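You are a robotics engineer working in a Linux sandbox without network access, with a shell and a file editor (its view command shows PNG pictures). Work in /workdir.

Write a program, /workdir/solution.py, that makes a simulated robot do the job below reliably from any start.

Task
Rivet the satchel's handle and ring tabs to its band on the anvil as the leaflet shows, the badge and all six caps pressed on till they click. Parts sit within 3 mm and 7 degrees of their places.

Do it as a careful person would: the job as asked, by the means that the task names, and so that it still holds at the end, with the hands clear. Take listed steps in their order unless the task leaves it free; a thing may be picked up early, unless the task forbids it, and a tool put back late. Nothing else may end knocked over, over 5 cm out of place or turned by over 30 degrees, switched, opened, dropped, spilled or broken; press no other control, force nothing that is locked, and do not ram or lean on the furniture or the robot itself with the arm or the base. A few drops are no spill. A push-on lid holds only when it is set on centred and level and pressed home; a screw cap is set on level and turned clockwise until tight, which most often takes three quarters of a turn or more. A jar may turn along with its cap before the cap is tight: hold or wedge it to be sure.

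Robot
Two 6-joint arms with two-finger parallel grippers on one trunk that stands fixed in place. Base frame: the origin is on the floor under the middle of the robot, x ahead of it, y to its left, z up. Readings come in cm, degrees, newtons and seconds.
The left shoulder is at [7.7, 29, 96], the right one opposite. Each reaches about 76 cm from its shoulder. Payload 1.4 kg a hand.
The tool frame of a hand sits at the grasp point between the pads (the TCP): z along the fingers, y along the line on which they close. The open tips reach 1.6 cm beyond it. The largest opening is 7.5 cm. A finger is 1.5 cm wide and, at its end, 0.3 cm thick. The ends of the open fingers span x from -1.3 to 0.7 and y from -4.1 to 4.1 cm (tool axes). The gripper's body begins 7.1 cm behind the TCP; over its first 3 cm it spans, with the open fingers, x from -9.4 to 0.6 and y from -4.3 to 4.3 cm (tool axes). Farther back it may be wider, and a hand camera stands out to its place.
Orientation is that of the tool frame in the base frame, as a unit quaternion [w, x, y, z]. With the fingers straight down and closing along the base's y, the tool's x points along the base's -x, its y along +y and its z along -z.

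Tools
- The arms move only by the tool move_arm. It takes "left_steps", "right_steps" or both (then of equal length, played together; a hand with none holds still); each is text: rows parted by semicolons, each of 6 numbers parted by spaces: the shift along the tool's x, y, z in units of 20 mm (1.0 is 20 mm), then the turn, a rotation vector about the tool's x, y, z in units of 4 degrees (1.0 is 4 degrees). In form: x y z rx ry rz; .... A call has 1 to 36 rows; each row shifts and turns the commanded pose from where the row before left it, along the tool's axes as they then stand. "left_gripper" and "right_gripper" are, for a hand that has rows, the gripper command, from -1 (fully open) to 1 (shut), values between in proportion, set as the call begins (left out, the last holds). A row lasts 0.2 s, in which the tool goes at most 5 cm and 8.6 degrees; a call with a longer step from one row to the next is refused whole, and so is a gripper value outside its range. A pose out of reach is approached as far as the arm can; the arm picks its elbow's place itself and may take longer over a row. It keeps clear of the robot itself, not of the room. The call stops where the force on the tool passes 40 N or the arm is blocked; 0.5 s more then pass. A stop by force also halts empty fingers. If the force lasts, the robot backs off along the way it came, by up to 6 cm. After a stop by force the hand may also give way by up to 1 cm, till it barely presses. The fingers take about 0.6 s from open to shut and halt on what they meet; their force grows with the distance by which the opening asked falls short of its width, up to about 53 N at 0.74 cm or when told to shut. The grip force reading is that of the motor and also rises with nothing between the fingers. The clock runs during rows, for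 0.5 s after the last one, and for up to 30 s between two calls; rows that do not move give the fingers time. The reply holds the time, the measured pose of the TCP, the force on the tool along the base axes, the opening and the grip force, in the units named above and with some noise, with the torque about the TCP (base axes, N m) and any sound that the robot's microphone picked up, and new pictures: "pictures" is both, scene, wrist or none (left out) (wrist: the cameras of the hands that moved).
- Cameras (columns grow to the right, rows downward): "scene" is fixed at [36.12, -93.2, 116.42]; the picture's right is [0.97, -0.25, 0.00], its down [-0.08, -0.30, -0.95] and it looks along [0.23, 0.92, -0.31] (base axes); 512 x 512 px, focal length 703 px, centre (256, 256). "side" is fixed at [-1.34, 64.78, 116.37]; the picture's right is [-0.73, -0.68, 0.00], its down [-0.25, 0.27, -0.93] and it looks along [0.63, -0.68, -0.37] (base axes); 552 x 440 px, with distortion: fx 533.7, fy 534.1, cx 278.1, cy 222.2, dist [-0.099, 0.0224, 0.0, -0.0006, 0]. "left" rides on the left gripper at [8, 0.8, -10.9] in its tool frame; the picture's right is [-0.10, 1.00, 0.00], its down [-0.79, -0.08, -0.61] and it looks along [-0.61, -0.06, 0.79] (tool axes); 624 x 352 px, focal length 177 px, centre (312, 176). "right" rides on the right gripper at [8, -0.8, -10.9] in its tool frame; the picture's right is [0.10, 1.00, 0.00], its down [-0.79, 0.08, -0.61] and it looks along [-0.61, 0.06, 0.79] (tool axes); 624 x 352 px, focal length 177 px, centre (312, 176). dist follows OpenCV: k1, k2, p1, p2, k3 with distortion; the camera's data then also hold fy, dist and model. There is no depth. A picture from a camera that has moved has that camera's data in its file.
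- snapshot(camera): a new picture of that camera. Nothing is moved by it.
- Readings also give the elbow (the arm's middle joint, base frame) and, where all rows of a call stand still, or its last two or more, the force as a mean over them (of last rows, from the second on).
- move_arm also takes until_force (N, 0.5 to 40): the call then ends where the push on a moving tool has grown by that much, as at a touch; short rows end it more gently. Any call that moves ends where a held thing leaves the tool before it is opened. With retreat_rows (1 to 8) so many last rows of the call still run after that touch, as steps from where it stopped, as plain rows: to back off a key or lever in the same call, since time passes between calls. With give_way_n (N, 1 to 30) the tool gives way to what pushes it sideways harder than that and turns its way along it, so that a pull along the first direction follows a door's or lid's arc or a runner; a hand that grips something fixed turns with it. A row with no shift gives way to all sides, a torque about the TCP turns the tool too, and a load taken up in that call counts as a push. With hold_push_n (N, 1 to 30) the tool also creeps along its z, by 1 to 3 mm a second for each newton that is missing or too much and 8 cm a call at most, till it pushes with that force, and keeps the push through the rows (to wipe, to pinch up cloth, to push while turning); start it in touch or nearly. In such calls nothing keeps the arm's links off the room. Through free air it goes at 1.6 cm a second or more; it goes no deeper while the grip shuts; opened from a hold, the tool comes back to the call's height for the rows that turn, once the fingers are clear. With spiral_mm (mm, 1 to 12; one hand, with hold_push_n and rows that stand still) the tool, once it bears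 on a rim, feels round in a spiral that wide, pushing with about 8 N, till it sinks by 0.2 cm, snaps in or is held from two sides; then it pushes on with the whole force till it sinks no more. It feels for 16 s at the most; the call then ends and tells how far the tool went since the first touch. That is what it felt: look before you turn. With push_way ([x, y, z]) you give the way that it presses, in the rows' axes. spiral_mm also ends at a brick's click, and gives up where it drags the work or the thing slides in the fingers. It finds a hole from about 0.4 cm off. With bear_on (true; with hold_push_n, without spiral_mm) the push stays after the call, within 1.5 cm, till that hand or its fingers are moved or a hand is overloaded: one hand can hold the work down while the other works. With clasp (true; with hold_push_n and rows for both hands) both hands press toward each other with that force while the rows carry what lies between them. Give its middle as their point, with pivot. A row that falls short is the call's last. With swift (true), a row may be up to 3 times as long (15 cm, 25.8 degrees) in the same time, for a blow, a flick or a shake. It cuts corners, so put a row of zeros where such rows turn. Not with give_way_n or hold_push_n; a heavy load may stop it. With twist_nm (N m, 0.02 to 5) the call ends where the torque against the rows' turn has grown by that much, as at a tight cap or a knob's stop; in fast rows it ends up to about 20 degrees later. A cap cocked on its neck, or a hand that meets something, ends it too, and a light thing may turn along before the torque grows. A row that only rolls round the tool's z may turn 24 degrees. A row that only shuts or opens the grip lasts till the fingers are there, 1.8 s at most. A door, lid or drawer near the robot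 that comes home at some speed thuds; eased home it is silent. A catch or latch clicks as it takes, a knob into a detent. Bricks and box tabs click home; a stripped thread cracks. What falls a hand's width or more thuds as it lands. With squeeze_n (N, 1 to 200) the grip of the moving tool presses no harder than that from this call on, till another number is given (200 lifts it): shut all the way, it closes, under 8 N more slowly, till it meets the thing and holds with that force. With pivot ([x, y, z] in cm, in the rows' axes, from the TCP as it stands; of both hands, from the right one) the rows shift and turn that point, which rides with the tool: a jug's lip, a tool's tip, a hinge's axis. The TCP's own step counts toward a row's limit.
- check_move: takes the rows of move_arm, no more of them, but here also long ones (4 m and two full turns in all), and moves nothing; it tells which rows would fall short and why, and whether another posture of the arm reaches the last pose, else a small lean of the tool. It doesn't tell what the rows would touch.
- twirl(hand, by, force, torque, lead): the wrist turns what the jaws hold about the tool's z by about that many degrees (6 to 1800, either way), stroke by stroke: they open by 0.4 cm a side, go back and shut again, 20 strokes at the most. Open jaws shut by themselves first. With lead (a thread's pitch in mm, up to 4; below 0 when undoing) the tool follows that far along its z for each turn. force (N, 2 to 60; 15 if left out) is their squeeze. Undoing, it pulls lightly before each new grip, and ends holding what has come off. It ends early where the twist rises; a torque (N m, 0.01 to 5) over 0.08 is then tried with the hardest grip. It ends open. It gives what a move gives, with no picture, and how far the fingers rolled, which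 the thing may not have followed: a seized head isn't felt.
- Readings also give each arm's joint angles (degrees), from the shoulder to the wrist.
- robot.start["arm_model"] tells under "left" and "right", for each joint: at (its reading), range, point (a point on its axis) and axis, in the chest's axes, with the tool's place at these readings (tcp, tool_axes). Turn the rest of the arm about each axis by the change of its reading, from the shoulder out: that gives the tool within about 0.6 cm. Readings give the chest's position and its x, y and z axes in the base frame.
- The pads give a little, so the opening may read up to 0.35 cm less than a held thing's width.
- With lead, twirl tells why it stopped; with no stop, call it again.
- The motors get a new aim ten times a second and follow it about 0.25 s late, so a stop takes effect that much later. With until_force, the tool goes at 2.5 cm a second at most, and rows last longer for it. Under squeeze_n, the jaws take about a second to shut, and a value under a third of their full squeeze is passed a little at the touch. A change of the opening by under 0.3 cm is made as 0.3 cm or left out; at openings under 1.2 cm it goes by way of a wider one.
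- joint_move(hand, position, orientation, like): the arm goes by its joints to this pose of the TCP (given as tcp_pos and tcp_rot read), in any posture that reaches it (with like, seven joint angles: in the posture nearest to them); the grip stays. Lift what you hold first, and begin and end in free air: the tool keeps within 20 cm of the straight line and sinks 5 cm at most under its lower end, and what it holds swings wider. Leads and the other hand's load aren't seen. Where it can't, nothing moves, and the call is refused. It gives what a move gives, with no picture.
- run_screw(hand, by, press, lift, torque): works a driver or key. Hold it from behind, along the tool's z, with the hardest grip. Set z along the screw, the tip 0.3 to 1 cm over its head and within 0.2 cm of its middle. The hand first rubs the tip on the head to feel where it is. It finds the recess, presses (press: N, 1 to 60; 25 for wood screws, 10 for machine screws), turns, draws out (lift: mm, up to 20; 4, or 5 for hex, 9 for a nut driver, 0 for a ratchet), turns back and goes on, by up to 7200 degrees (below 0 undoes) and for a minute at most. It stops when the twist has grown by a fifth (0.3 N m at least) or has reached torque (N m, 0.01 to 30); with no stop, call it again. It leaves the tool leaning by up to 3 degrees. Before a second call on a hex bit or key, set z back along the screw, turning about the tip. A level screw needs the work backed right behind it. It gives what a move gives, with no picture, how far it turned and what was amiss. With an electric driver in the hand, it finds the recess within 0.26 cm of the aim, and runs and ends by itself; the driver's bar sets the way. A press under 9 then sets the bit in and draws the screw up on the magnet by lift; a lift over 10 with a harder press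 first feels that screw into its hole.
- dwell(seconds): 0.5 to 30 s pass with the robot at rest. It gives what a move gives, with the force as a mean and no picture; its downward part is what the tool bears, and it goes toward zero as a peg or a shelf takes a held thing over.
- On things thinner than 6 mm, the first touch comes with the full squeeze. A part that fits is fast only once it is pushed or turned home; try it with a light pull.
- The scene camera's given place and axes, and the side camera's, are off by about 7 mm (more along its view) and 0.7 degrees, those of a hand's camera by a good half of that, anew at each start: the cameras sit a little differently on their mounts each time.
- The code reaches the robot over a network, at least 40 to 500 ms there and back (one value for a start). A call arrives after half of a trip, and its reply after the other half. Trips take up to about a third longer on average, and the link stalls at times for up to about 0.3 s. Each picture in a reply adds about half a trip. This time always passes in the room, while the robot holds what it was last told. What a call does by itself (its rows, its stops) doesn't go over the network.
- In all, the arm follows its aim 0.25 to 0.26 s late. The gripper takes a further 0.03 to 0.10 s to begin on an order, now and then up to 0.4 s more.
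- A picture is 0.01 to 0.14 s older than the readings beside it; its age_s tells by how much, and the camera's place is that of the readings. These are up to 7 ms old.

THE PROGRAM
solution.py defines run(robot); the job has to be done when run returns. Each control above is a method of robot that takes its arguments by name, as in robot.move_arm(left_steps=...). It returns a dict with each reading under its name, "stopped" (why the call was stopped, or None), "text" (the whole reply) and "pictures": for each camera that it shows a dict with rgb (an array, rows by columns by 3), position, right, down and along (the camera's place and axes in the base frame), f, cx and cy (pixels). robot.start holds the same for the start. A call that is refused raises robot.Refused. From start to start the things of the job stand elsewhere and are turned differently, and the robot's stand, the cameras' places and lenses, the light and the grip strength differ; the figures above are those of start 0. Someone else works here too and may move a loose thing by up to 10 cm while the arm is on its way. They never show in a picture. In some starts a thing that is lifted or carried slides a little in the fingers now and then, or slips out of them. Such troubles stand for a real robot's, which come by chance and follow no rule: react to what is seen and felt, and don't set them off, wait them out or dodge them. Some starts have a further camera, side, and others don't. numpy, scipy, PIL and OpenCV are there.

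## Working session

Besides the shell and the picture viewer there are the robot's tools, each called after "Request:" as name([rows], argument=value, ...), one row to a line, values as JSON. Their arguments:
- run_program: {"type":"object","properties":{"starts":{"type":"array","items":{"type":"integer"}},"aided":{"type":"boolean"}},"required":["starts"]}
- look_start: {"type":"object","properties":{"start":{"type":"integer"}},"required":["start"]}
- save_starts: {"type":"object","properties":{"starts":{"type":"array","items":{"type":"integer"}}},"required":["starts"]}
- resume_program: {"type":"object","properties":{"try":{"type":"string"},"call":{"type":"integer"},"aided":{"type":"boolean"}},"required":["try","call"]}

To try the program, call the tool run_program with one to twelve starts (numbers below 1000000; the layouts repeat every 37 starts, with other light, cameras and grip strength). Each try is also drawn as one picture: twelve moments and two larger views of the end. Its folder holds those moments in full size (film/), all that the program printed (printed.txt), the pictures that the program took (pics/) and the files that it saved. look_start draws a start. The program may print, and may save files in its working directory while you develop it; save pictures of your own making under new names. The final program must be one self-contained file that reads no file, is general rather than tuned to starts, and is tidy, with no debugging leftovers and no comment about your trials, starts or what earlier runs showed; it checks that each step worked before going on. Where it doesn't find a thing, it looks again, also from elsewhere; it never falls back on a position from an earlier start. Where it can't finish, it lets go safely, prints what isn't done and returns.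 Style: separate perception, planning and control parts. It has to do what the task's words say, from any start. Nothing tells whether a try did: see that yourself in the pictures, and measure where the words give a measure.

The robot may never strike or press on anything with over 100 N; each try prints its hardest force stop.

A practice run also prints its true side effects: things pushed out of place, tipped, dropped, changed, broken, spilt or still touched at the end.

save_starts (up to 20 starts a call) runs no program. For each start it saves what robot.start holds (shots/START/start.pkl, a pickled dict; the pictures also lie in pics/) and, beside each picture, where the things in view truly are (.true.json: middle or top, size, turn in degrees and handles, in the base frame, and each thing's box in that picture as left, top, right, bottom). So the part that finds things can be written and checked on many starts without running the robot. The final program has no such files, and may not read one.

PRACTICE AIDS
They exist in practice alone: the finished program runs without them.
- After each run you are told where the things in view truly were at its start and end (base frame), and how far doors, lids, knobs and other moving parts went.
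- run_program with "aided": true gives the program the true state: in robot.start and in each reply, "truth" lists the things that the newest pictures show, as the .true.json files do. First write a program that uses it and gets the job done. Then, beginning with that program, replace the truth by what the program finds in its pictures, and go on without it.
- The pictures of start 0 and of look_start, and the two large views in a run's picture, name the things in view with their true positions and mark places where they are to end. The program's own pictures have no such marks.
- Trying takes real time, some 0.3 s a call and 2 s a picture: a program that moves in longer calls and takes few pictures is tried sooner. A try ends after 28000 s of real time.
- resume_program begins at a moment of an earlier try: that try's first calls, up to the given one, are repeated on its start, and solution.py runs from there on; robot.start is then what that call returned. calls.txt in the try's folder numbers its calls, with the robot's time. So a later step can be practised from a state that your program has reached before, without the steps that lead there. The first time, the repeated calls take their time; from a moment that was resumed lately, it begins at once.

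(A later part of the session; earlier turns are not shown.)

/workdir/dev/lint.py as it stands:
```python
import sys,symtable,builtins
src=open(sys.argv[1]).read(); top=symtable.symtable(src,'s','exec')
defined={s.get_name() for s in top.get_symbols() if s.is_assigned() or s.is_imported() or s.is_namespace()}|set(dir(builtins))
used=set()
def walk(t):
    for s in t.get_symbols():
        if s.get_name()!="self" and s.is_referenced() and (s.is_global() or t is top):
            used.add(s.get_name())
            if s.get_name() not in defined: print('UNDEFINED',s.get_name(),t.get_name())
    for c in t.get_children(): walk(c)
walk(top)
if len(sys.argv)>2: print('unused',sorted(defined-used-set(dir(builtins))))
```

View /workdir/tmp/a.png

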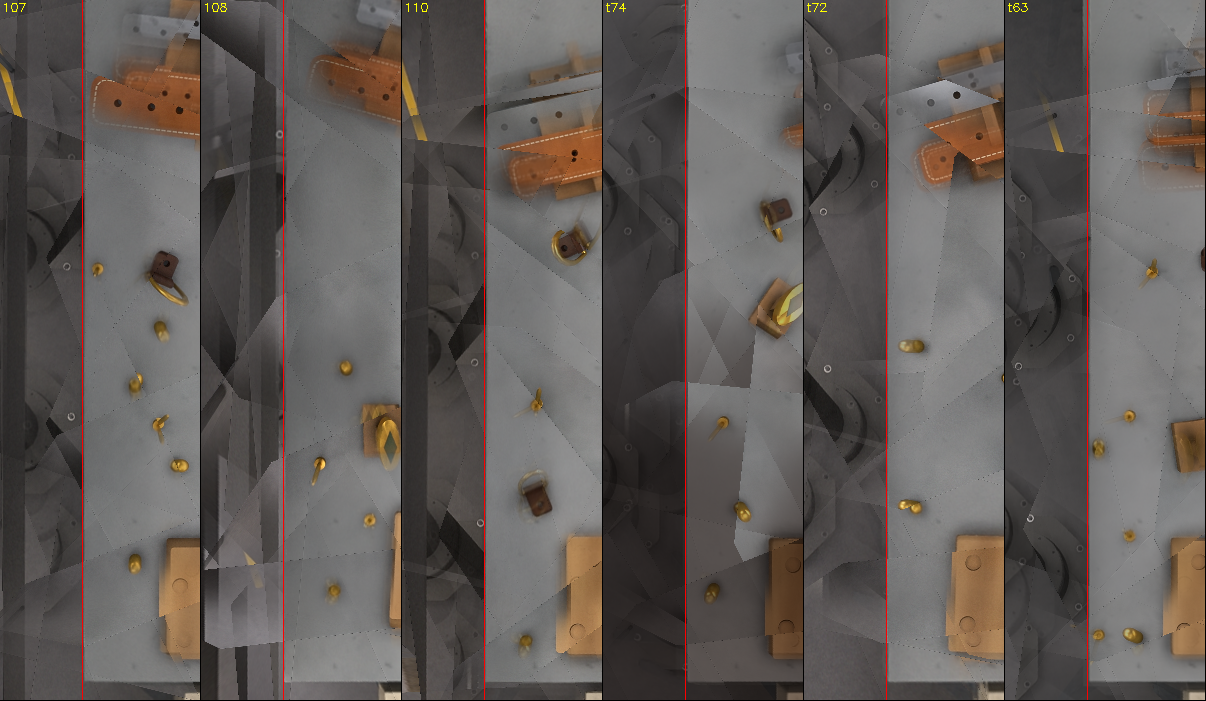

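```bash
cd /workdir && ls && wc -l src/*.py && cat tmp/r1.py && cat tmp/x_press.py && cat mk.sh final.sh
```

```text
__pycache__
dev
final.sh
mk.sh
pics
runs
shots
solution.py
src
start0
tmp
   177 src/10_geometry.py
   356 src/20_camera.py
   208 src/21_shapes.py
    78 src/22_parts.py
   418 src/23_find.py
    18 src/24_scene.py
    82 src/25_scene.py
   155 src/26_survey.py
   411 src/30_plan.py
   213 src/40_arm.py
   362 src/50_hands.py
   374 src/60_job.py
  2852 total
exec(open('/workdir/dev/off.py').read())
import re,multiprocessing as mp
J=[]
for f in sorted(glob.glob('/workdir/runs/%s/dev.txt'%sys.argv[1])):
    for l in open(f):
        m=re.match(r'EXAMINED (post|cap) \[(.*?)\] t(\d+) (\S+) -> (post|cap) \[(.*?)\] t(\d+) (\S+) (\d) (.*) call (\d+)',l)
        if m and int(m[9]): J.append((f[:-8],m.groups()))
def do(j):
    d,g=j; fs=[f for f in sorted(glob.glob(d+'/v/*.pkl')) if int(f[-8:-4])<=int(g[10])][-int(g[8]):]
    SS=[load(f) for f in fs]; sc=SS[-1]['sc']; views=[S['v'] for S in SS]; p=np.array(g[1].split(),float)
    body=min(sc.loose,key=lambda b:norm(b.place-p))
    if norm(body.place-p)>0.3: return None
    s,b=reidentify(body,views,sc.standing(body),sc.supports())
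    old=(g[4],int(g[6]),float(g[7]))
    if b.shape.name!=old[0] or abs(tilt_of(b.pose)-old[1])>30 or abs(s-old[2])>0.08:
        return '%s %s was %s [%s] t%s -> %s [%s] t%s %s | now %s | %s'%(d[-11:],g[10],g[0],g[1],g[2],g[4],g[5],g[6],g[7],describe((s,b)),g[9])
print(len(J))
with mp.Pool(4) as P:
    for r in P.imap(do,J):
        if r: print(r)

def run(robot):
    robot=Recorder(robot); H=Hands(robot); arm=H.use(H.arms['right'].eye); K=arm.kinematics
    # reach probing near the trunk
    for (x,y) in ((18,-25.7),(17,-25.8),(18,-15),(18,-5),(16,-35),(20,-25)):
        res=[]
        for yaw in range(-180,180,30):
            for tilt in (-30,-15,0,15,30):
                T=pinch((x,y,74.9),yaw,tilt,0.2)
                j=K.joints(T)
                if K.margins(j).min()<1: continue
                a=arm.aim; rows=[arm.row(b) for b in arm.route(a,shifted(T,14*Z),0,np.zeros((1,3)))[::2]]+[arm.row(shifted(T,h*Z)) for h in (14,9,6,3,1.5,0)]; arm.aim=a
                t=robot.check_move(right_steps=';'.join(rows[-36:]))['text'] if len(rows)<=36 else 'short long'
                res.append('%d/%d m%.0f g%.1f %s'%(yaw,tilt,K.margins(j).min(),K.trunk_gap(T),'OK' if 'short' not in t else 'no:%d/%d '%(int(__import__('re').search(r'row (\d+)',t)[1]) if 'row' in t else -1,len(rows))+('body' if 'body' in t else 'other')))
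        print((x,y),*res,sep='\n   ')
    place=np.array([61,-30,74.0])
    T=pinch(place,0,25,0.6)
    H.go(shifted(T,3*Z),opening=0,squeeze_n=200)
    for _ in range(14):
        arm.reach(shifted(arm.fingers,-0.5*Z),0.0) if 0 else arm.play([shifted(arm.aim,-0.5*Z)])
        print('down',arm.fingers[:3,3],arm.force)
        if arm.force[2]>4: break
    target=arm.fingers; pt=apply(target,(0.6,0,FINGER_END)); j0=arm.joints.copy(); z0=K.tool(j0)[:3,3]
    def to(f,rest=0,**o):
        ok=arm.play(arm.line(arm.aim,arm.pushing(target,pt,f),3.5),rest=rest,**o)
        rep('to %.1f rest %d'%(f,rest)); return ok
    def rep(s): print(s,'lag',(K.joints(arm.aim)-arm.joints).round(1),'cmd',(K.joints(arm.aim)-j0)[1].round(1),'sink',(K.tool(arm.joints)[:3,3]-z0).round(3),arm.force,said(arm))
    for f in (3,6,9,12,15,18): to(f)
    to(25)
    for _ in range(3): arm.play([],rest=5); rep('hold')
    arm.play([arm.pushing(target,pt,f) for f in (23,25,23,25,23,25,23,25,25)]); rep('dither down')
    to(29); to(25,3); to(20); to(15); to(20); to(25)
    for f in np.arange(27,38,1.0):
        if not to(f,6): break
    arm.lift(3); arm.play([],rest=3)
    H.go(shifted(T,3*Z)); 
    for _ in range(14):
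        arm.play([shifted(arm.aim,-0.5*Z)])
        if arm.force[2]>4: break
    target=arm.fingers; pt=apply(target,(0.6,0,FINGER_END)); j0=arm.joints.copy(); z0=K.tool(j0)[:3,3]
    for f in (3,6,9,12,15,18,22,26): to(f)
    for n in (28,30,30):
        a=arm.aim; way=twist_between(a,arm.pushing(target,pt,30))[:3]@a[:3,:3]
        arm.play([],rest=15,hold_push_n=n); rep('hold_push %d'%n)
        if arm.reply['stopped']: break
    arm.play([],rest=2); rep('after')
    arm.lift(3)
#!/bin/sh
cd /workdir; cat src/*.py dev/harness.py dev/dbg.py "$@" > solution.py; python3 -m py_compile solution.py
python3 dev/lint.py solution.py
#!/bin/sh
cd /workdir; cat src/*.py | grep -v '#D$' > ${1:-solution.py}; python3 -m py_compile ${1:-solution.py}; python3 dev/lint.py ${1:-solution.py}
```

```bash
cd /workdir && cat src/30_plan.py
```

```text
# =============================================================================================
# Planning
# =============================================================================================

TIP_CORNERS = np.array([-0.52, 0.7])  # the x of the two corners of a finger's tip
ALL_ROUND = range(0, 360, 15)
PRESSING_TILT = 12  # puts the wrist above the fingertips, so that it does not kick aside when a part gives

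# The places from which the right hand surveys the table, each with its yaw, tilt and lean; the
# left hand takes their mirror images.
TOUR = [((30, -20, 96), 20, 0, 0), ((40, -10, 92), 10, 0, 0), ((48, -13, 89), 20, 14, 0), ((42, -10, 87), 70, 5, 0),
        ((43, -28, 88), 75, 5, 0), ((36, -18, 90), 30, 0, 24), ((36, -16, 89), 20, 0, -24), ((38, -17, 88), -45, 0, 0),
        ((26, -12, 88), 0, -8, 0), ((28, -30, 88), -10, 0, 0)]
PARKED = ((24, -42, 98), -20, 0, 0)


def station(eye, place, yaw, tilt, lean):
    """A pose that is given for the right hand, for this eye's hand."""
    side = eye.kinematics.sign
    return pointing(np.multiply(place, (1, side, 1)), yaw * side, tilt, lean * side)


class Slot:
    """The place of one part: along the anvil, above its top, and the slots on whose parts it is
    centred. The badge and the caps stand proud of their places until they are pressed."""

    def __init__(self, shape, along, height, yaws, anchors=()):
        self.shape, self.along, self.yaws, self.anchors = shape, along, yaws, anchors
        self.proud = {BADGE: 0.14, CAP: 0.15}.get(shape, 0)
        self.height = height + self.proud
        self.ends = np.outer((-1, 1), X) * {STRIP: 12.1, BAND: 12.1, HANDLE: 9.6, BADGE: 1.1}.get(shape, 0)
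        self.part, self.done = None, False

    def __str__(self):
        return "the %s at %.1f cm from the anvil's middle" % (self.shape.name, self.along)

    def goals(self, scene):
        return [scene.on_anvil(self.along, self.height, yaw) for yaw in self.yaws]

    def home(self, scene, near):
        """The goal that is turned most like a given pose, centred on the anchors as they stand."""
        goal = max(self.goals(scene), key=lambda goal: goal[:3, 0] @ near[:3, 0])
        if not self.anchors:
            return goal
        offsets = np.array([slot.part.place - scene.on_anvil(slot.along)[:3, 3] for slot in self.anchors])
        levers = np.array([slot.along - self.along for slot in self.anchors])
        turn = np.degrees(levers @ offsets @ scene.anvil.pose[:3, 1] / max(levers @ levers, 1))
        return nudged(goal, np.r_[offsets.mean(0)[:2], 0, 0, 0, turn])


def leaflet_steps():
    """The slots in the order of the leaflet; those of one list are checked together."""
    posts = [Slot(POST, along, -DIMPLE_DEPTH, ALL_ROUND) for along in POST_PLACES]
    on_band = STRIP_THICKNESS + BAND_THICKNESS
    band = Slot(BAND, 0, STRIP_THICKNESS, (0, 180), posts)
    singles = [Slot(STRIP, 0, 0, (0, 180), posts), band, Slot(BADGE, 0, on_band, (0, 180), [band]),
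               Slot(TAB, POST_PLACES[5], on_band, [0], posts[5:]), Slot(TAB, POST_PLACES[0], on_band, [180], posts[:1]),
               Slot(HANDLE, 0, on_band, (0, 180), posts[1:5]),
               *(Slot(CAP, post.along, on_band + FOOT_THICKNESS, ALL_ROUND, [post]) for post in [posts[5], *posts[:5]])]
    return [posts[:2:-1], posts[:3], *([slot] for slot in singles)]


class Grasp:
    """A pose of the fingers on a part, the width that they hold, and how far they open for it."""

    def __init__(self, fingers, width, opening, cost=0.0):
        self.fingers, self.width, self.opening, self.cost = fingers, width, opening, cost
        self.point_in_part = apply(fingers, FINGER_END * Z)


def pinch(point, yaw, tilt, pad_x, pad_height=0.0, lean=0.0):
    """The pose of fingers that have this point of their pads at the given point."""
    return pointing(point, yaw, tilt, lean) @ pose((-pad_x, 0, pad_height - FINGER_END))


def corner_drop(pad_x, tilt):
    """How far the lowest corner of tilted fingertips is below this point of their ends."""
    return np.max((TIP_CORNERS - pad_x) * np.sin(np.radians(tilt)))


def pinch_down_to(level, along, yaw, tilt, lean=0.0, pad_x=None):
    """The pose of fingers whose lowest corner is on this level, beside the given x."""
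    pad_x = np.interp(tilt, (-15, 5, 35, 50), (0.0, 0.35, 0.35, 0.6)) if pad_x is None else pad_x
    return pinch((along, 0, level + corner_drop(pad_x, tilt)), yaw, tilt, pad_x, 0, lean)


def tilt_cost(tilt, best=5):
    return ((tilt - best) / 30) ** 2 + max(tilt - 45, -20 - tilt, 0) / 3


@functools.cache
def grasps_of(shape):
    """The ways to hold a part for putting it in its place."""
    tilts = np.r_[-34, -30:51:5, 53]
    if shape is POST:
        return ([Grasp(pinch_down_to(level, 0, yaw, tilt), 0.36, 1.8, cost + tilt_cost(tilt))
                 for yaw in ALL_ROUND for tilt in tilts for level, cost in ((0.75, 0), (1.05, 5))]
                + [Grasp(pinch_down_to(0.75, 0, yaw, tilt, 0, 0.52), 0.36, 1.8, 4 + tilt_cost(tilt))
                   for yaw in ALL_ROUND for tilt in range(-10, 11, 5)])
    if shape is CAP:
        return ([Grasp(pinch_down_to(0.14, 0, yaw, tilt), 1.14, 2.3, tilt_cost(tilt, PRESSING_TILT))
                 for yaw in ALL_ROUND for tilt in tilts]
                + [Grasp(pinch_down_to(0.1, 0, yaw, tilt, 0, pad_x), 1.14, 1.9, 3 + tilt_cost(tilt))
                   for yaw in ALL_ROUND for tilt, pad_x in ((20, -0.4), (30, -0.15), (40, 0.05), (50, 0.35))])
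    if shape in (STRIP, BAND):
        width = np.ptp(shape.corners[:, 1])
        overhanging = [(-0.45 - 0.03 * abs(lean), lean, abs(lean) / 2) for lean in (0, -7, 7, -14, 14)]
        return [Grasp(pinch_down_to(level, along, yaw, tilt, lean), width, width + 1.4,
                      cost + tilt_cost(tilt) + max(tilt - 30, 0) / 5 + (along / 5) ** 2)
                for yaw in (0, 180) for tilt in tilts[4:-1] for along in np.arange(-11, 11.1)
                for level, lean, cost in [*overhanging, (0.0, 0, 25)]]
    if shape is HANDLE:
        return [Grasp(pinch((0, 0, 4.46), yaw, tilt, 0, 0.9, lean), 1.72, 3.6, tilt_cost(tilt) + (lean / 20) ** 2)
                for yaw in (0, 180) for tilt in tilts for lean in np.arange(-60, 61, 7.5)]
    if shape is TAB:
        return ([Grasp(pinch((RING, 0, 1.7), yaw, tilt, 0.1), 0.34, 1.8, tilt_cost(tilt))
                 for yaw in (-90, 90) for tilt in tilts]
                + [Grasp(pinch_down_to(0.45, RING, yaw, tilt), 3.0, 4.4, 4 + tilt_cost(tilt))
                   for yaw in (0, 180) for tilt in tilts])
    return [Grasp(pinch_down_to(0.27, 0, yaw, tilt, 0, np.interp(tilt, (-15, 15), (-0.37, 0.55))),
                  width, width + 1.4, cost + tilt_cost(tilt))
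            for yaws, width, cost in (((0, 180), 1.76, 0), ((-90, 90), 3.92, 15)) for yaw in yaws for tilt in tilts]


# The line about which a small part is turned upright: its direction, its height in the part, and its length there.
AXLES = {POST: (Y, POST_HEAD / 2, 1.12), CAP: (Y, 0.42, 1.12), BADGE: (X, 0.19, 3.92)}


def fallen_grasps(body, turns=(-90, 90)):
    """The ways to hold a fallen small part; unless other turns are given, at the ends of its axle."""
    axle, height, width = AXLES[body.shape]
    middle = apply(body.pose, height * Z)
    rise = min(middle[2] - max(apply(body.pose, body.shape.corners)[:, 2].min(), TABLE) - 0.12, 0.48)
    grasps = []
    for turn, tilt in itertools.product(turns, range(-33, 52, 6)):
        pad_x = np.interp(tilt, (-27, 45), (0.05, 0.3))
        pad_height = (rise - corner_drop(pad_x, tilt)) / np.cos(np.radians(tilt))
        fingers = pinch(middle, heading(body.pose[:3, :3] @ axle) + turn, tilt, pad_x, pad_height)
        grasps.append(Grasp(inverse(body.pose) @ fingers, width, width + 1.1, (wrap(turn, 90) / 15) ** 2))
    return grasps


@functools.cache
def pushes_on(shape):
    """The ways to set the fingertips on the top of a part."""
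    top = shape.corners[:, 2].max() * Z
    return [Grasp(pinch(top, yaw, tilt, 0.6), 0.3, 0.3, ((tilt - PRESSING_TILT) / 5) ** 2)
            for yaw in ALL_ROUND for tilt in range(6, 49, 3)]


def clearance(shape, placed, obstacles):
    """The least gap between a shape at a pose and the obstacles, up to 1.5 cm."""
    edges = apply(placed, shape.edges)
    gap = 1.5
    for body in obstacles:
        near = edges[norm(edges - apply(body.pose, body.shape.middle)) < body.shape.radius + 1.5]
        if len(near):
            gap = min(gap, body.shape.distance(apply(inverse(body.pose), near)),
                      shape.distance(apply(inverse(placed) @ body.pose, body.shape.edges)))
    return gap


def clearance_above(shape, placed, obstacles):
    """As clearance, also on the way down to that pose."""
    return min(clearance(shape, shifted(placed, rise * Z), obstacles) for rise in (0, 1.3, 3))


def crowding_at(fingers, opening, obstacles):
    """The cost of bringing the fingers down to a pose among obstacles. They may end close above
    what the part lies on, but need room at their sides."""
    hand = gripper(round(opening, 1))
    last = clearance(hand, fingers, obstacles)
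    if last < -0.15:
        return np.inf
    beside = min(clearance(hand, shifted(fingers, rise * Z), obstacles) for rise in (0.5, 1.5, 3))
    cost = 12 * max(1 - beside / 0.65, 0) ** 2 + 3 * max(1 - last / 0.3, 0) ** 2 + 20 * (min(last, beside) < 0.02)
    return cost if beside > -0.15 else np.inf


def hindrance(eye, fingers, spot, screens):
    """The cost of a camera that comes close to these bodies, or does not see the spot for them, on the way down to a pose."""
    cameras = [shifted(fingers @ inverse(eye.grip), rise * Z)[:3, 3] for rise in (1.2, 3)]
    blind = sum(hidden_from(camera, spot[None], screens, 0.3)[0] or eye.ledge_hides(camera, spot - X) for camera in cameras)
    return 3 * blind + 10 * (1 - clearance(CAMERA, fingers, [body for body in screens if body.shape in TALL]) / 1.5) ** 2


def likeliest(tried):
    """Where a hole most likely is, from where it seemed to be, after dabs at these offsets have missed it."""
    offsets = prism(list(itertools.product(np.linspace(-0.4, 0.4, 41), repeat=2)), 0)
    odds = (1 + (norm(offsets) / 0.12) ** 2) ** -2
    for offset in tried:
        odds *= 1 - 0.7 * np.exp(-(norm((offsets - offset)[:, :2]) / 0.085) ** 2)
    return offsets[odds.argmax()]


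class Transfer:
    """One carry of a part: the hand, its grasp, and the poses at which it takes and leaves the part."""

    def __init__(self, eye, grasp, start, goal, cost, crowding):
        self.eye, self.grasp, self.start, self.goal = eye, grasp, start, goal
        self.cost, self.crowding = cost + crowding, crowding  # in all, and of the obstacles at the goal


class Planner:
    """Chooses hands, grasps, stopovers and viewpoints that suit the arms and keep clear of things."""

    FRONT, BACK, LEFT = -20, 19, 34  # how far the table is free, in the frame of the bench

    def __init__(self, scene, eyes):
        self.scene, self.eyes = scene, eyes
        self.mishaps = []  # the poses of the fingers at which something has gone wrong
        self.strong_reach = dict.fromkeys(eyes, 54)  # how far from its base each arm can press hard enough

    def bad_luck(self, fingers):
        """The cost of coming back to where something has gone wrong, turned in the same way."""
        twists = [twist_between(mishap, fingers) for mishap in self.mishaps]
        return 4 * sum(norm(twist[:2]) < 2 and abs(twist[2]) < 4 and norm(twist[3:]) < 20 for twist in twists)

    def feebleness(self, goals):
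        """The cost, for each arm and goal, of having to press a part home there."""
        return 1.5 * np.maximum([[norm((goal[:3, 3] - eye.kinematics.base)[:2]) - self.strong_reach[eye] for goal in goals]
                                 for eye in self.eyes], 0)

    def by_arm(self, goals, goal_costs):
        """Pairs each eye with the costs of the goals, which may be the same for both."""
        return zip(self.eyes, np.broadcast_to(goal_costs, (len(self.eyes), len(goals))))

    def strain(self, eye, fingers):
        """How awkward each of these poses is for the arm; infinite where it is out of reach."""
        kinematics, corners = eye.kinematics, gripper(2.0).outermost
        heights = fingers[..., 2, :3] @ corners.T + fingers[..., 2, 3:] - TABLE
        free = np.all(heights > np.interp(FINGER_END - corners[:, 2], (0, 6), (-0.15, 0.45)), -1)
        fingers, costs = fingers[free], np.where(free, 0.0, np.inf)
        for rise in (0, 2.5):
            tools = shifted(fingers, rise * Z - eye.errors[16:])
            joints = kinematics.joints(tools) - eye.errors[:6]
            room = kinematics.margins(joints) - [5, 5, 7, 4, 4, 4]
            tight = np.maximum(1 - room / [15, 15, 49, 15, 15, 15], 0) ** 2 @ [1, 1, 3.8, 1, 1, 1]
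            folded = np.sum(np.maximum((joints[:, [0, 2]] - [60, 135]) / 12, 0) ** 2, -1)
            gap = kinematics.trunk_gap(tools)
            near_trunk = 4 * np.maximum(1 - gap / 4, 0) ** 2 + 20 * np.maximum(0.7 - gap, 0)
            costs[free] += np.where((room.min(-1) > 0) & (gap > -1.5), tight + folded + near_trunk, np.inf)
        fingers = inverse(self.scene.bench) @ fingers
        x, y, z = np.moveaxis(fingers[:, :3, :3] @ corners.T + fingers[:, :3, 3:], 1, 0)
        costs[free] += 2 * np.maximum(x - self.BACK - 0.3 * z, 0).max(-1) + 0.2 * np.maximum(y - self.LEFT - z, 0).max(-1)
        return costs

    def strains(self, eye, places, holds, place_costs=0):
        """The strain of each hold on a part at each of these poses."""
        batches = np.array_split(np.reshape(places, (-1, 1, 4, 4)), len(places) * len(holds) // 5000 + 1)
        return np.vstack([self.strain(eye, batch @ holds) for batch in batches]) + np.reshape(place_costs, (-1, 1))

    def transfers(self, start, goals, grasps, obstacles, goal_costs=0):
        """Yields the ways to carry a part from start to one of the goals, about the best first."""
        crowdings = {}

        def crowding(fingers, opening):
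            key = opening, fingers.round(2).tobytes()
            if key not in crowdings:
                crowdings[key] = crowding_at(fingers, opening, obstacles) + self.bad_luck(fingers)
            return crowdings[key]

        @functools.cache
        def hindrance_at_start(eye, grasp):
            screens = [body for body in obstacles if body.shape in (*TALL, ANVIL, BADGE, BAND, STRIP)]
            return hindrance(eye, start @ grasp.fingers, apply(start, grasp.point_in_part), screens)

        tall = [body for body in obstacles if body.shape in TALL]
        options = []
        holds = np.array([grasp.fingers for grasp in grasps])
        for eye, extras in self.by_arm(goals, goal_costs):
            costs = self.strain(eye, start @ holds) + [grasp.cost for grasp in grasps]
            usable = np.flatnonzero(np.isfinite(costs))
            costs = costs[usable] + self.strains(eye, goals, holds[usable], extras)
            options += [(costs[k, j], eye, grasps[usable[j]], goals[k]) for k, j in np.argwhere(np.isfinite(costs))]
        options.sort(key=lambda option: option[0])
        waiting = []
        for cost, eye, grasp, goal in options:
            while waiting and waiting[-1].cost <= cost:
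                yield waiting.pop()
            cost += crowding(start @ grasp.fingers, grasp.opening)
            at_goal = crowding(goal @ grasp.fingers, grasp.width + 0.3) if np.isfinite(cost) else np.inf
            if np.isfinite(at_goal):
                cost += hindrance(eye, goal @ grasp.fingers, goal[:3, 3] + 0.6 * Z, tall)
                waiting.append(Transfer(eye, grasp, start, goal, cost + hindrance_at_start(eye, grasp), at_goal))
                waiting.sort(key=lambda transfer: -transfer.cost)
        yield from reversed(waiting)

    def prospects(self, starts, goals, grasps, goal_costs=0):
        """The cost of the best transfer from each of the starts, leaving obstacles aside."""
        holds = np.array([grasp.fingers for grasp in grasps])
        return np.min([(self.strains(eye, starts, holds) + [grasp.cost for grasp in grasps]
                        + self.strains(eye, goals, holds, extras).min(0, initial=np.inf)).min(1)
                       for eye, extras in self.by_arm(goals, goal_costs)], 0)

    def outlook(self, shape, starts, goals):
        """The prospects of upright parts of this shape; caps are pressed home by the hand that brings them."""
        return self.prospects(starts, goals, grasps_of(shape), self.feebleness(goals) * (shape is CAP))

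    def free_spots(self, body, count=6):
        """Places on the bare table in front of the anvil, apart from each other, with the most room round them."""
        spots = apply(self.scene.bench, [(-x, y, 0) for x in range(6, 17, 2) for y in range(-18, 19, 2)])
        others = np.vstack([apply(other.pose, other.shape.edges) for other in self.scene.standing(body)])
        room = np.array([min(norm((others - spot)[:, :2]).min(), 6) for spot in spots]) - 0.01 * norm(spots - body.place)
        chosen = []
        for _ in range(count):
            chosen.append(spots[room.argmax()])
            room[norm(spots - chosen[-1]) < 7] = -np.inf
        return chosen

    def rests(self, body, tilts=(0,), drops=(0,)):
        """Poses in which a part can be let go, and their costs, which grow from tilt to tilt: on the
        bare table or, for the long flat parts, across the block, where their ends can be taken again."""
        poses, costs = [], []
        blocks = [other for other in self.scene.fixtures if other.shape is BLOCK and body.shape in (STRIP, BAND)]
        others = self.scene.standing(body, *blocks)
        flats = ([block.pose @ pose((0, y, BLOCK_TOP), yaw * Z)
                  for block in blocks for y in (0, -4, 4) for yaw in (0, -15, 15, 180, 165, 195)]
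                 or [pose(spot, yaw * Z) for spot in self.free_spots(body) for yaw in ALL_ROUND])
        for flat in flats:
            front = apply(inverse(self.scene.bench) @ flat, body.shape.corners)[:, 0].min()
            gap = clearance(body.shape, flat, others)
            if gap > 0.15 if blocks else gap > 1.0 and front > self.FRONT:
                for tilt, drop in itertools.product(tilts, drops):
                    turn = pose(turn=tilt * AXLES.get(body.shape, [Y])[0])
                    poses.append(flat @ shifted(turn, (drop - apply(turn, body.shape.corners)[:, 2].min()) * Z))
                    costs.append(0.5 * tilts.index(tilt) ** 2 + 3 * drop)
        return poses, costs

    def deliveries(self, body, goals):
        """Yields the ways to carry an upright part straight to one of the goals."""
        return self.transfers(body.pose, goals, grasps_of(body.shape), self.scene.standing(body),
                              self.feebleness(goals) * (body.shape is CAP))

    def pushes(self, body):
        """Yields the ways to press on a part where it is."""
        return self.transfers(body.pose, [body.pose], pushes_on(body.shape), self.scene.standing(body),
                              self.feebleness([body.pose]))

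    def stopovers(self, body, goals):
        """Yields the ways to carry a part to a place from which it gets to one of the goals more easily."""
        rests, _ = self.rests(body)
        return self.transfers(body.pose, rests, grasps_of(body.shape), self.scene.standing(body),
                              self.outlook(body.shape, rests, goals))

    def returns(self, body, start, grasps):
        """Yields the ways to put a part back where it came from or, rather if it is a post or cap, on the bare table."""
        rests, costs = self.rests(body)
        return self.transfers(start, [body.berth, *rests], grasps, self.scene.standing(body),
                              [2 if body.shape in ROUND else -3, *costs])

    def rightings(self, body, detour_cost):
        """Yields the ways to turn a fallen small part onto its base or, if it lies on its top,
        onto its side, and the ways to lay it where that is done more easily."""
        tilt, obstacles = tilt_of(body.pose), self.scene.standing(body)
        rests, costs = self.rests(body, (90, 96, 99, 102) if tilt > 125 else (0, 12, 24, 34), (0.05, 0.25, 0.6))
        spins = range(0, 180, 15) if tilt > 170 and body.shape is CAP else [0]
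        twins = [Body(body.shape, body.pose @ pose(turn=spin * Z)) for spin in spins]
        options = [self.transfers(twin.pose, rests, fallen_grasps(twin), obstacles, costs) for twin in twins]
        layings, _ = self.rests(body, [tilt], [0.05])
        grasps = fallen_grasps(body, range(0, 360, 18) if body.shape is CAP else (-90, 90, -70, 70, -110, 110))
        detours = self.prospects(layings, rests, fallen_grasps(body), costs) + detour_cost
        return heapq.merge(*options, self.transfers(body.pose, layings, grasps, obstacles, detours), key=lambda t: t.cost)

    def access(self, body, obstacles):
        """The cost of taking an upright part up and setting it down again among these obstacles."""
        return next((transfer.cost for transfer in self.transfers(body.pose, [body.pose], grasps_of(body.shape), obstacles)),
                    np.inf)

    def needs_moving(self, body, finished):
        """Whether a tab, post or cap lies where the bodies of the finished work would cover it or wall it
        in, or has fallen and so needs room all round."""
        spots = abs(apply(inverse(self.scene.anvil.pose) @ body.pose, body.shape.edges))[:, :2]
        if np.all(spots < (15.5, 3.0), 1).any() or tilt_of(body.pose) > 35:
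            return True
        fixtures = self.scene.fixtures
        return body.shape is CAP and self.access(body, fixtures + finished) > max(self.access(body, fixtures) + 6, 12)

    def sweep_places(self):
        """Places from whose near views the whole table round the anvil is seen."""
        return [apply(self.scene.bench, (x, y, 0)) for x, y in (
            (-12, 22), (10, 22), (10, 8), (-12, 8), (-12, -8), (10, -8), (10, -24), (-12, -24))]

    def lookout(self, place):
        """The point over a place at which to look so that the hand keeps above whatever may be there."""
        height = 5.5 if self.scene.lacks_tall() else 1.5
        return np.r_[place[:2], max(TABLE + height, level_at(place, self.scene.supports()) + 0.5)]

    def view_poses(self, eye, place, sought, apart_from, along, extra_cost):
        """Yields poses from which a camera sees the bodies that are sought at a place closely and
        aslant, from other sides than the given views, and rather along this direction."""
        stances = list(itertools.product(ALL_ROUND, range(-20, 51, 10), (-6, -2, 1.5, 3.5, 6), (0, 4)))
        poses = np.array([pose(place, yaw * Z) @ pointing((beyond, 0, 4.6 - 0.02 * tilt + rise), 0, tilt)
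                          for yaw, tilt, beyond, rise in stances])
        cameras = poses @ inverse(eye.grip)
        sights = place - cameras[:, :3, 3]
        costs = extra_cost + self.strain(eye, poses) + (norm(sights) / 9) ** 2 + 4 * unit(sights)[:, 2] ** 2
        costs += [0.3 * max(-tilt, tilt - 40, 0) + max(-beyond, 0) for _, tilt, beyond, _ in stances]
        costs += 25 * ramp(-unit(sights)[:, 2], 0.88, 1) - 20 * unit(sights) @ along
        costs[(dot(unit(sights), cameras[:, :3, 2]) < 0.82) | eye.ledge_hides(cameras[:, :3, 3], place - 2 * X)] = np.inf
        for view in apart_from:
            costs += 8 * np.maximum(unit(sights * [1, 1, 0]) @ unit((place - view.camera[:3, 3]) * [1, 1, 0]), 0) ** 2
        screens = [body for body in self.scene.standing(*sought) if body.shape not in ROUND]
        usable, obstacles = np.flatnonzero(np.isfinite(costs)), self.scene.standing()
        for probe in place + prism(circle(0.45, count=4), -0.15) if len(usable) else ():
            costs[usable] += 5 * hidden_from(probe, cameras[usable, :3, 3], screens)
        for k in usable[np.argsort(costs[usable])]:
            if clearance_above(LOOKING_HAND, poses[k], obstacles) > 1.2:
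                yield costs[k], eye, poses[k]
```

```bash
cd /workdir && cat src/40_arm.py
```

```text
# =============================================================================================
# Control
# =============================================================================================


class Arm:
    """Moves one arm. Targets are true poses of the fingers; aims are poses as the motors read them."""

    COMPLIANCE = np.array([0.65, 0.65, 0.67, 4.9, 4.7, 4.7])  # degrees per N m
    BACKLASH = np.array([0.11, 0, 0, 0, 0, 0])  # of the joints that no weight holds to one side
    MOST_LAG = 11.2  # an arm whose shoulder trails its aim by much more is stopped as blocked
    PRESSES = (20, 25, 29, 33, 37)  # in N

    def __init__(self, robot, hand):
        self.robot, self.hand = robot, hand
        self.eye = Eye(hand, robot.start)
        self.kinematics = self.eye.kinematics
        self.drift = np.zeros(6)  # the slack of the joints in the latest picture
        self.joints = self.kinematics.joints(read_tool(robot.start, hand))
        self.snaps = 0
        self.note(robot.start)
        self.aim = self.kinematics.tool(self.joints)
        self.lead = np.eye(4)  # from the aim, as it is counted here, to what the motors are really told

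    def note(self, reply):
        self.reply = reply
        motors = self.kinematics.joints(read_tool(reply, self.hand))
        self.eye.lash = np.clip(self.joints - motors, -self.BACKLASH, self.BACKLASH)
        self.joints = motors + self.eye.lash
        self.opening = reply[self.hand + "_grip_width"]
        self.force = np.array(reply.get(self.hand + "_mean force", reply[self.hand + "_ft_force"]))
        self.snaps += any(line.startswith("heard") and ("snap" in line or "click" in line)
                          for line in reply.get("text", "").splitlines())

    @property
    def fingers(self):
        return self.eye.fingers(self.joints + self.drift)

    def command(self, target):
        """The aim at which an arm without friction would have its fingers at the target."""
        return self.kinematics.tool(self.eye.joints_for(target) - self.drift)

    def row(self, aim):
        """The row that takes the aim there, rounded as the robot rounds it."""
        step = inverse(self.aim) @ aim
        shift, turn = step[:3, 3].round(2), turn_of(step).round(2)
        if max(norm(shift), norm(turn)) < 0.025:
            return "0 0 0 0 0 0"
        self.aim = self.aim @ pose(shift, turn)
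        return " ".join("%g" % value for value in np.r_[shift / 2, turn / 4])

    def play(self, aims, rest=2, opening=None, look=False, **options):
        """Plays the aims, one a row, and rests for some rows; tells whether all were played."""
        aims = [*aims, *[aims[-1] if aims else self.aim] * rest]
        if opening is not None:
            options[self.hand + "_gripper"] = float(np.clip(1 - opening / 3.75, -1, 1))
        for first in range(0, len(aims), 36):
            if look and first + 36 >= len(aims):
                options["pictures"] = "wrist"
            start = self.aim
            options[self.hand + "_steps"] = ";".join(self.row(aim) for aim in aims[first:first + 36])
            try:
                self.note(self.robot.move_arm(**options))
            except self.robot.Refused as refusal:
                self.aim = start
                raise Trouble("a move was refused: %s" % refusal)
            if self.reply["stopped"] or "out of reach" in self.reply["text"]:
                self.aim = self.kinematics.tool(self.joints)
                if self.reply["stopped"]:  # the motors are now told just this pose
                    self.aim = inverse(self.lead) @ self.aim
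                return False
        return True

    def recount(self, twist):
        """Counts the aim as lying elsewhere by this twist, so that later moves end less far by it."""
        aim = nudged(self.aim, twist)
        self.lead, self.aim = self.lead @ self.aim @ inverse(aim), aim

    def follow(self, gain):
        """Counts the aim as being nearer to where the arm is, so that later moves make up for its lag."""
        self.recount(gain * twist_between(self.aim, self.kinematics.tool(self.joints)))

    def line(self, start, end, pace=1.0):
        """Aims that lead from start to end in a straight line; pace is in cm a row."""
        twist = twist_between(start, end)
        count = int(max(norm(twist[:3]) / pace, norm(twist[3:]) / 7.5)) + 1
        return [nudged(start, twist * (k + 1) / count) for k in range(count)]

    def raised(self, aim, floor, corners):
        """The aim lifted until these corners of the tool frame are above the floor, drawn in if
        that is out of reach, and kept off the trunk."""
        lowest = apply(self.eye.fingers(self.kinematics.joints(aim)), corners)[:, 2].min()
        aim = shifted(aim, max(floor - lowest, 0) * Z)
        inward = unit((self.kinematics.base - aim[:3, 3]) * [1, 1, 0])
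        for _ in range(40):
            if self.kinematics.joints(aim)[2] < 30:
                aim = shifted(aim, 0.25 * inward)
            elif self.kinematics.trunk_gap(aim) < 2:
                aim = shifted(aim, (0.25, 0, 0.15))
            else:
                break
        return aim

    def route(self, start, end, floor, corners):
        """Aims that lead up, across with all joints turning evenly, and down."""
        twist = twist_between(start, end)
        if norm(twist[:2]) < 1.5 and norm(twist[3:]) < 8:
            return self.line(start, end)
        first, last = self.kinematics.joints(start), self.kinematics.joints(end)
        count = int(max(norm(twist[:3]) / 3, norm(twist[3:]) / 6, abs(last - first).max() / 6)) + 2
        across = [self.raised(self.kinematics.tool(joints), floor, corners) for joints in np.linspace(first, last, count)]
        aims = self.line(start, across[0], 2.0) + across[:1]
        for aim in across[1:] + across[-1:]:
            aims += self.line(aims[-1], aim, 4.5)
        return aims + self.line(aims[-1], end, 1.5)

    def travel(self, target, floor, corners, **options):
        """Goes to the target by way of the floor; the fingers open or shut only once they are up there."""
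        up = self.raised(self.aim, floor, corners)
        if abs(options.get("opening", self.opening) - self.opening) > 0.5 and up[2, 3] > self.aim[2, 3] + 1:
            self.play(self.line(self.aim, up, 2.0), rest=0)
        if not self.play(self.route(self.aim, self.command(target), floor, corners), **options):
            print('TRAVEL', said(self))  #D
            raise Trouble("the %s arm was stopped on its way" % self.hand)

    def can_travel(self, targets, floor, corners):
        """Whether the robot would let the arm travel to these targets, one after the other."""
        start, rows = self.aim, []
        for target in targets:
            aims = self.route(self.aim, self.command(target), floor, corners)
            rows += [self.row(aims[k]) for k in np.unique(np.linspace(0, len(aims) - 1, 14).round().astype(int))]
        self.aim = start
        text = self.robot.check_move(**{self.hand + "_steps": ";".join(rows)})["text"]
        if "short" in text: print('  refused', self.hand, text[:150])  #D
        return "short" not in text

    def reach(self, target, gain=0.0, pace=0.5, **options):
        """Goes straight to the target, making up for this share of the present lag."""
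        self.follow(gain)
        return self.play(self.line(self.aim, self.command(target), pace), **options)

    def settle(self, target, across, height=0.08, tries=8):
        """Shifts about until the fingertips are near their place at the target, or meet something;
        returns how far they are from there."""
        for attempt in range(tries + 1):
            error = apply(self.fingers, FINGER_END * Z) - apply(target, FINGER_END * Z)
            slack = 1 + 0.1 * attempt
            near = norm(error[:2]) < across * slack and abs(error[2]) < height * slack
            if near or attempt == tries or norm(self.force) > 7:
                return norm(error)
            self.reach(target, 0.5)

    def lift(self, height):
        """Goes up, and also forward if the trunk is in the way."""
        if not self.play(self.line(self.aim, shifted(self.aim, height * Z), 0.5)) and "body" in self.reply["text"]:
            self.play(self.line(self.aim, shifted(self.aim, (5, 0, height)), 0.5))

    def back_off(self):
        """Takes the fingers off what they lean on. The aim goes too high at first, as friction holds them back."""
        up = shifted(self.aim, 4 * Z)
        self.play([*self.line(self.aim, up, 0.8), *self.line(up, shifted(up, -1.5 * Z), 0.5)])

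    def grip(self, opening, squeeze=200, **options):
        """Shuts or opens the fingers and gives them time."""
        self.play([], rest=8 if opening == 0 else 4, opening=opening, squeeze_n=squeeze, **options)

    def pushing(self, target, point, force):
        """The aim at which the fingers stay at the target while they push down on a point."""
        joints = self.eye.joints_for(target) - self.drift
        _, axes, pivots = self.kinematics.chain(joints)
        torques = np.cross(axes, point - self.eye.errors[16:] - pivots) @ (-0.01 * force * Z)
        return self.kinematics.tool(joints + self.COMPLIANCE * torques)

    def touch(self, target, point, force, clear=0.3, **options):
        """Hops onto the target and leans lightly on a point there. The aim hops much higher than
        the fingers do, as friction holds them back both ways. Tells whether that went smoothly."""
        top, above, down = (self.command(shifted(target, height * Z)) for height in (clear + 1.1, clear, 0))
        rise = shifted(self.aim, max(top[2, 3] - self.aim[2, 3], 0) * Z)
        return self.play([*self.line(self.aim, rise, 0.8), *self.line(rise, top, 0.5), *self.line(top, above, 0.6),
                          *self.line(above, down, 0.2), *self.line(down, self.pushing(target, point, force), 0.3)],
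                         **options)

    def strength(self, target, point):
        """The hardest push on a point that keeps the shoulder's lag within its limit."""
        idle, loaded = (self.kinematics.joints(self.lead @ self.pushing(target, point, force))[1] for force in (0, 20))
        return 20 * (self.joints[1] + self.MOST_LAG - idle) / (loaded - idle)

    def press(self, target, point, leeway):
        """Presses on a point, harder each time and at last for longer, until something snaps or the
        fingers have moved by the leeway; tells whether it has snapped."""
        snaps, most = self.snaps, min(self.strength(target, point), self.PRESSES[-1])
        for force in (*(each for each in self.PRESSES if each < most), most):
            aims, held = [self.aim], (force - 2, force) * 3 * int(force == most)
            for each in (*np.arange(3, min(force, 20), 3), force, force, *held, force / 2, force / 4, 2):
                aims += self.line(aims[-1], self.pushing(target, point, each), 3.5)
            self.play(aims[1:], squeeze_n=200)
            print('   press %d' % force, self.fingers[:3, 3] - target[:3, 3], self.force, 'most %.1f' % most, len(aims), said(self))  #D
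            if self.snaps > snaps or self.reply["stopped"] or norm((self.fingers - target)[:3, 3]) > leeway:
                break
        self.last_force = force  #D
        return self.snaps > snaps

    def allow_for(self, error):
        """Makes later moves end less far by this twist, as far as it is level and small."""
        limits = np.array([0.2, 0.2, 0, 0, 0, 0.6])
        self.recount(np.clip(error, -limits, limits))

    def view(self):
        if self.hand not in self.reply["pictures"]:
            self.play([], rest=1, look=True)
        return View(self.eye, self.reply)
```

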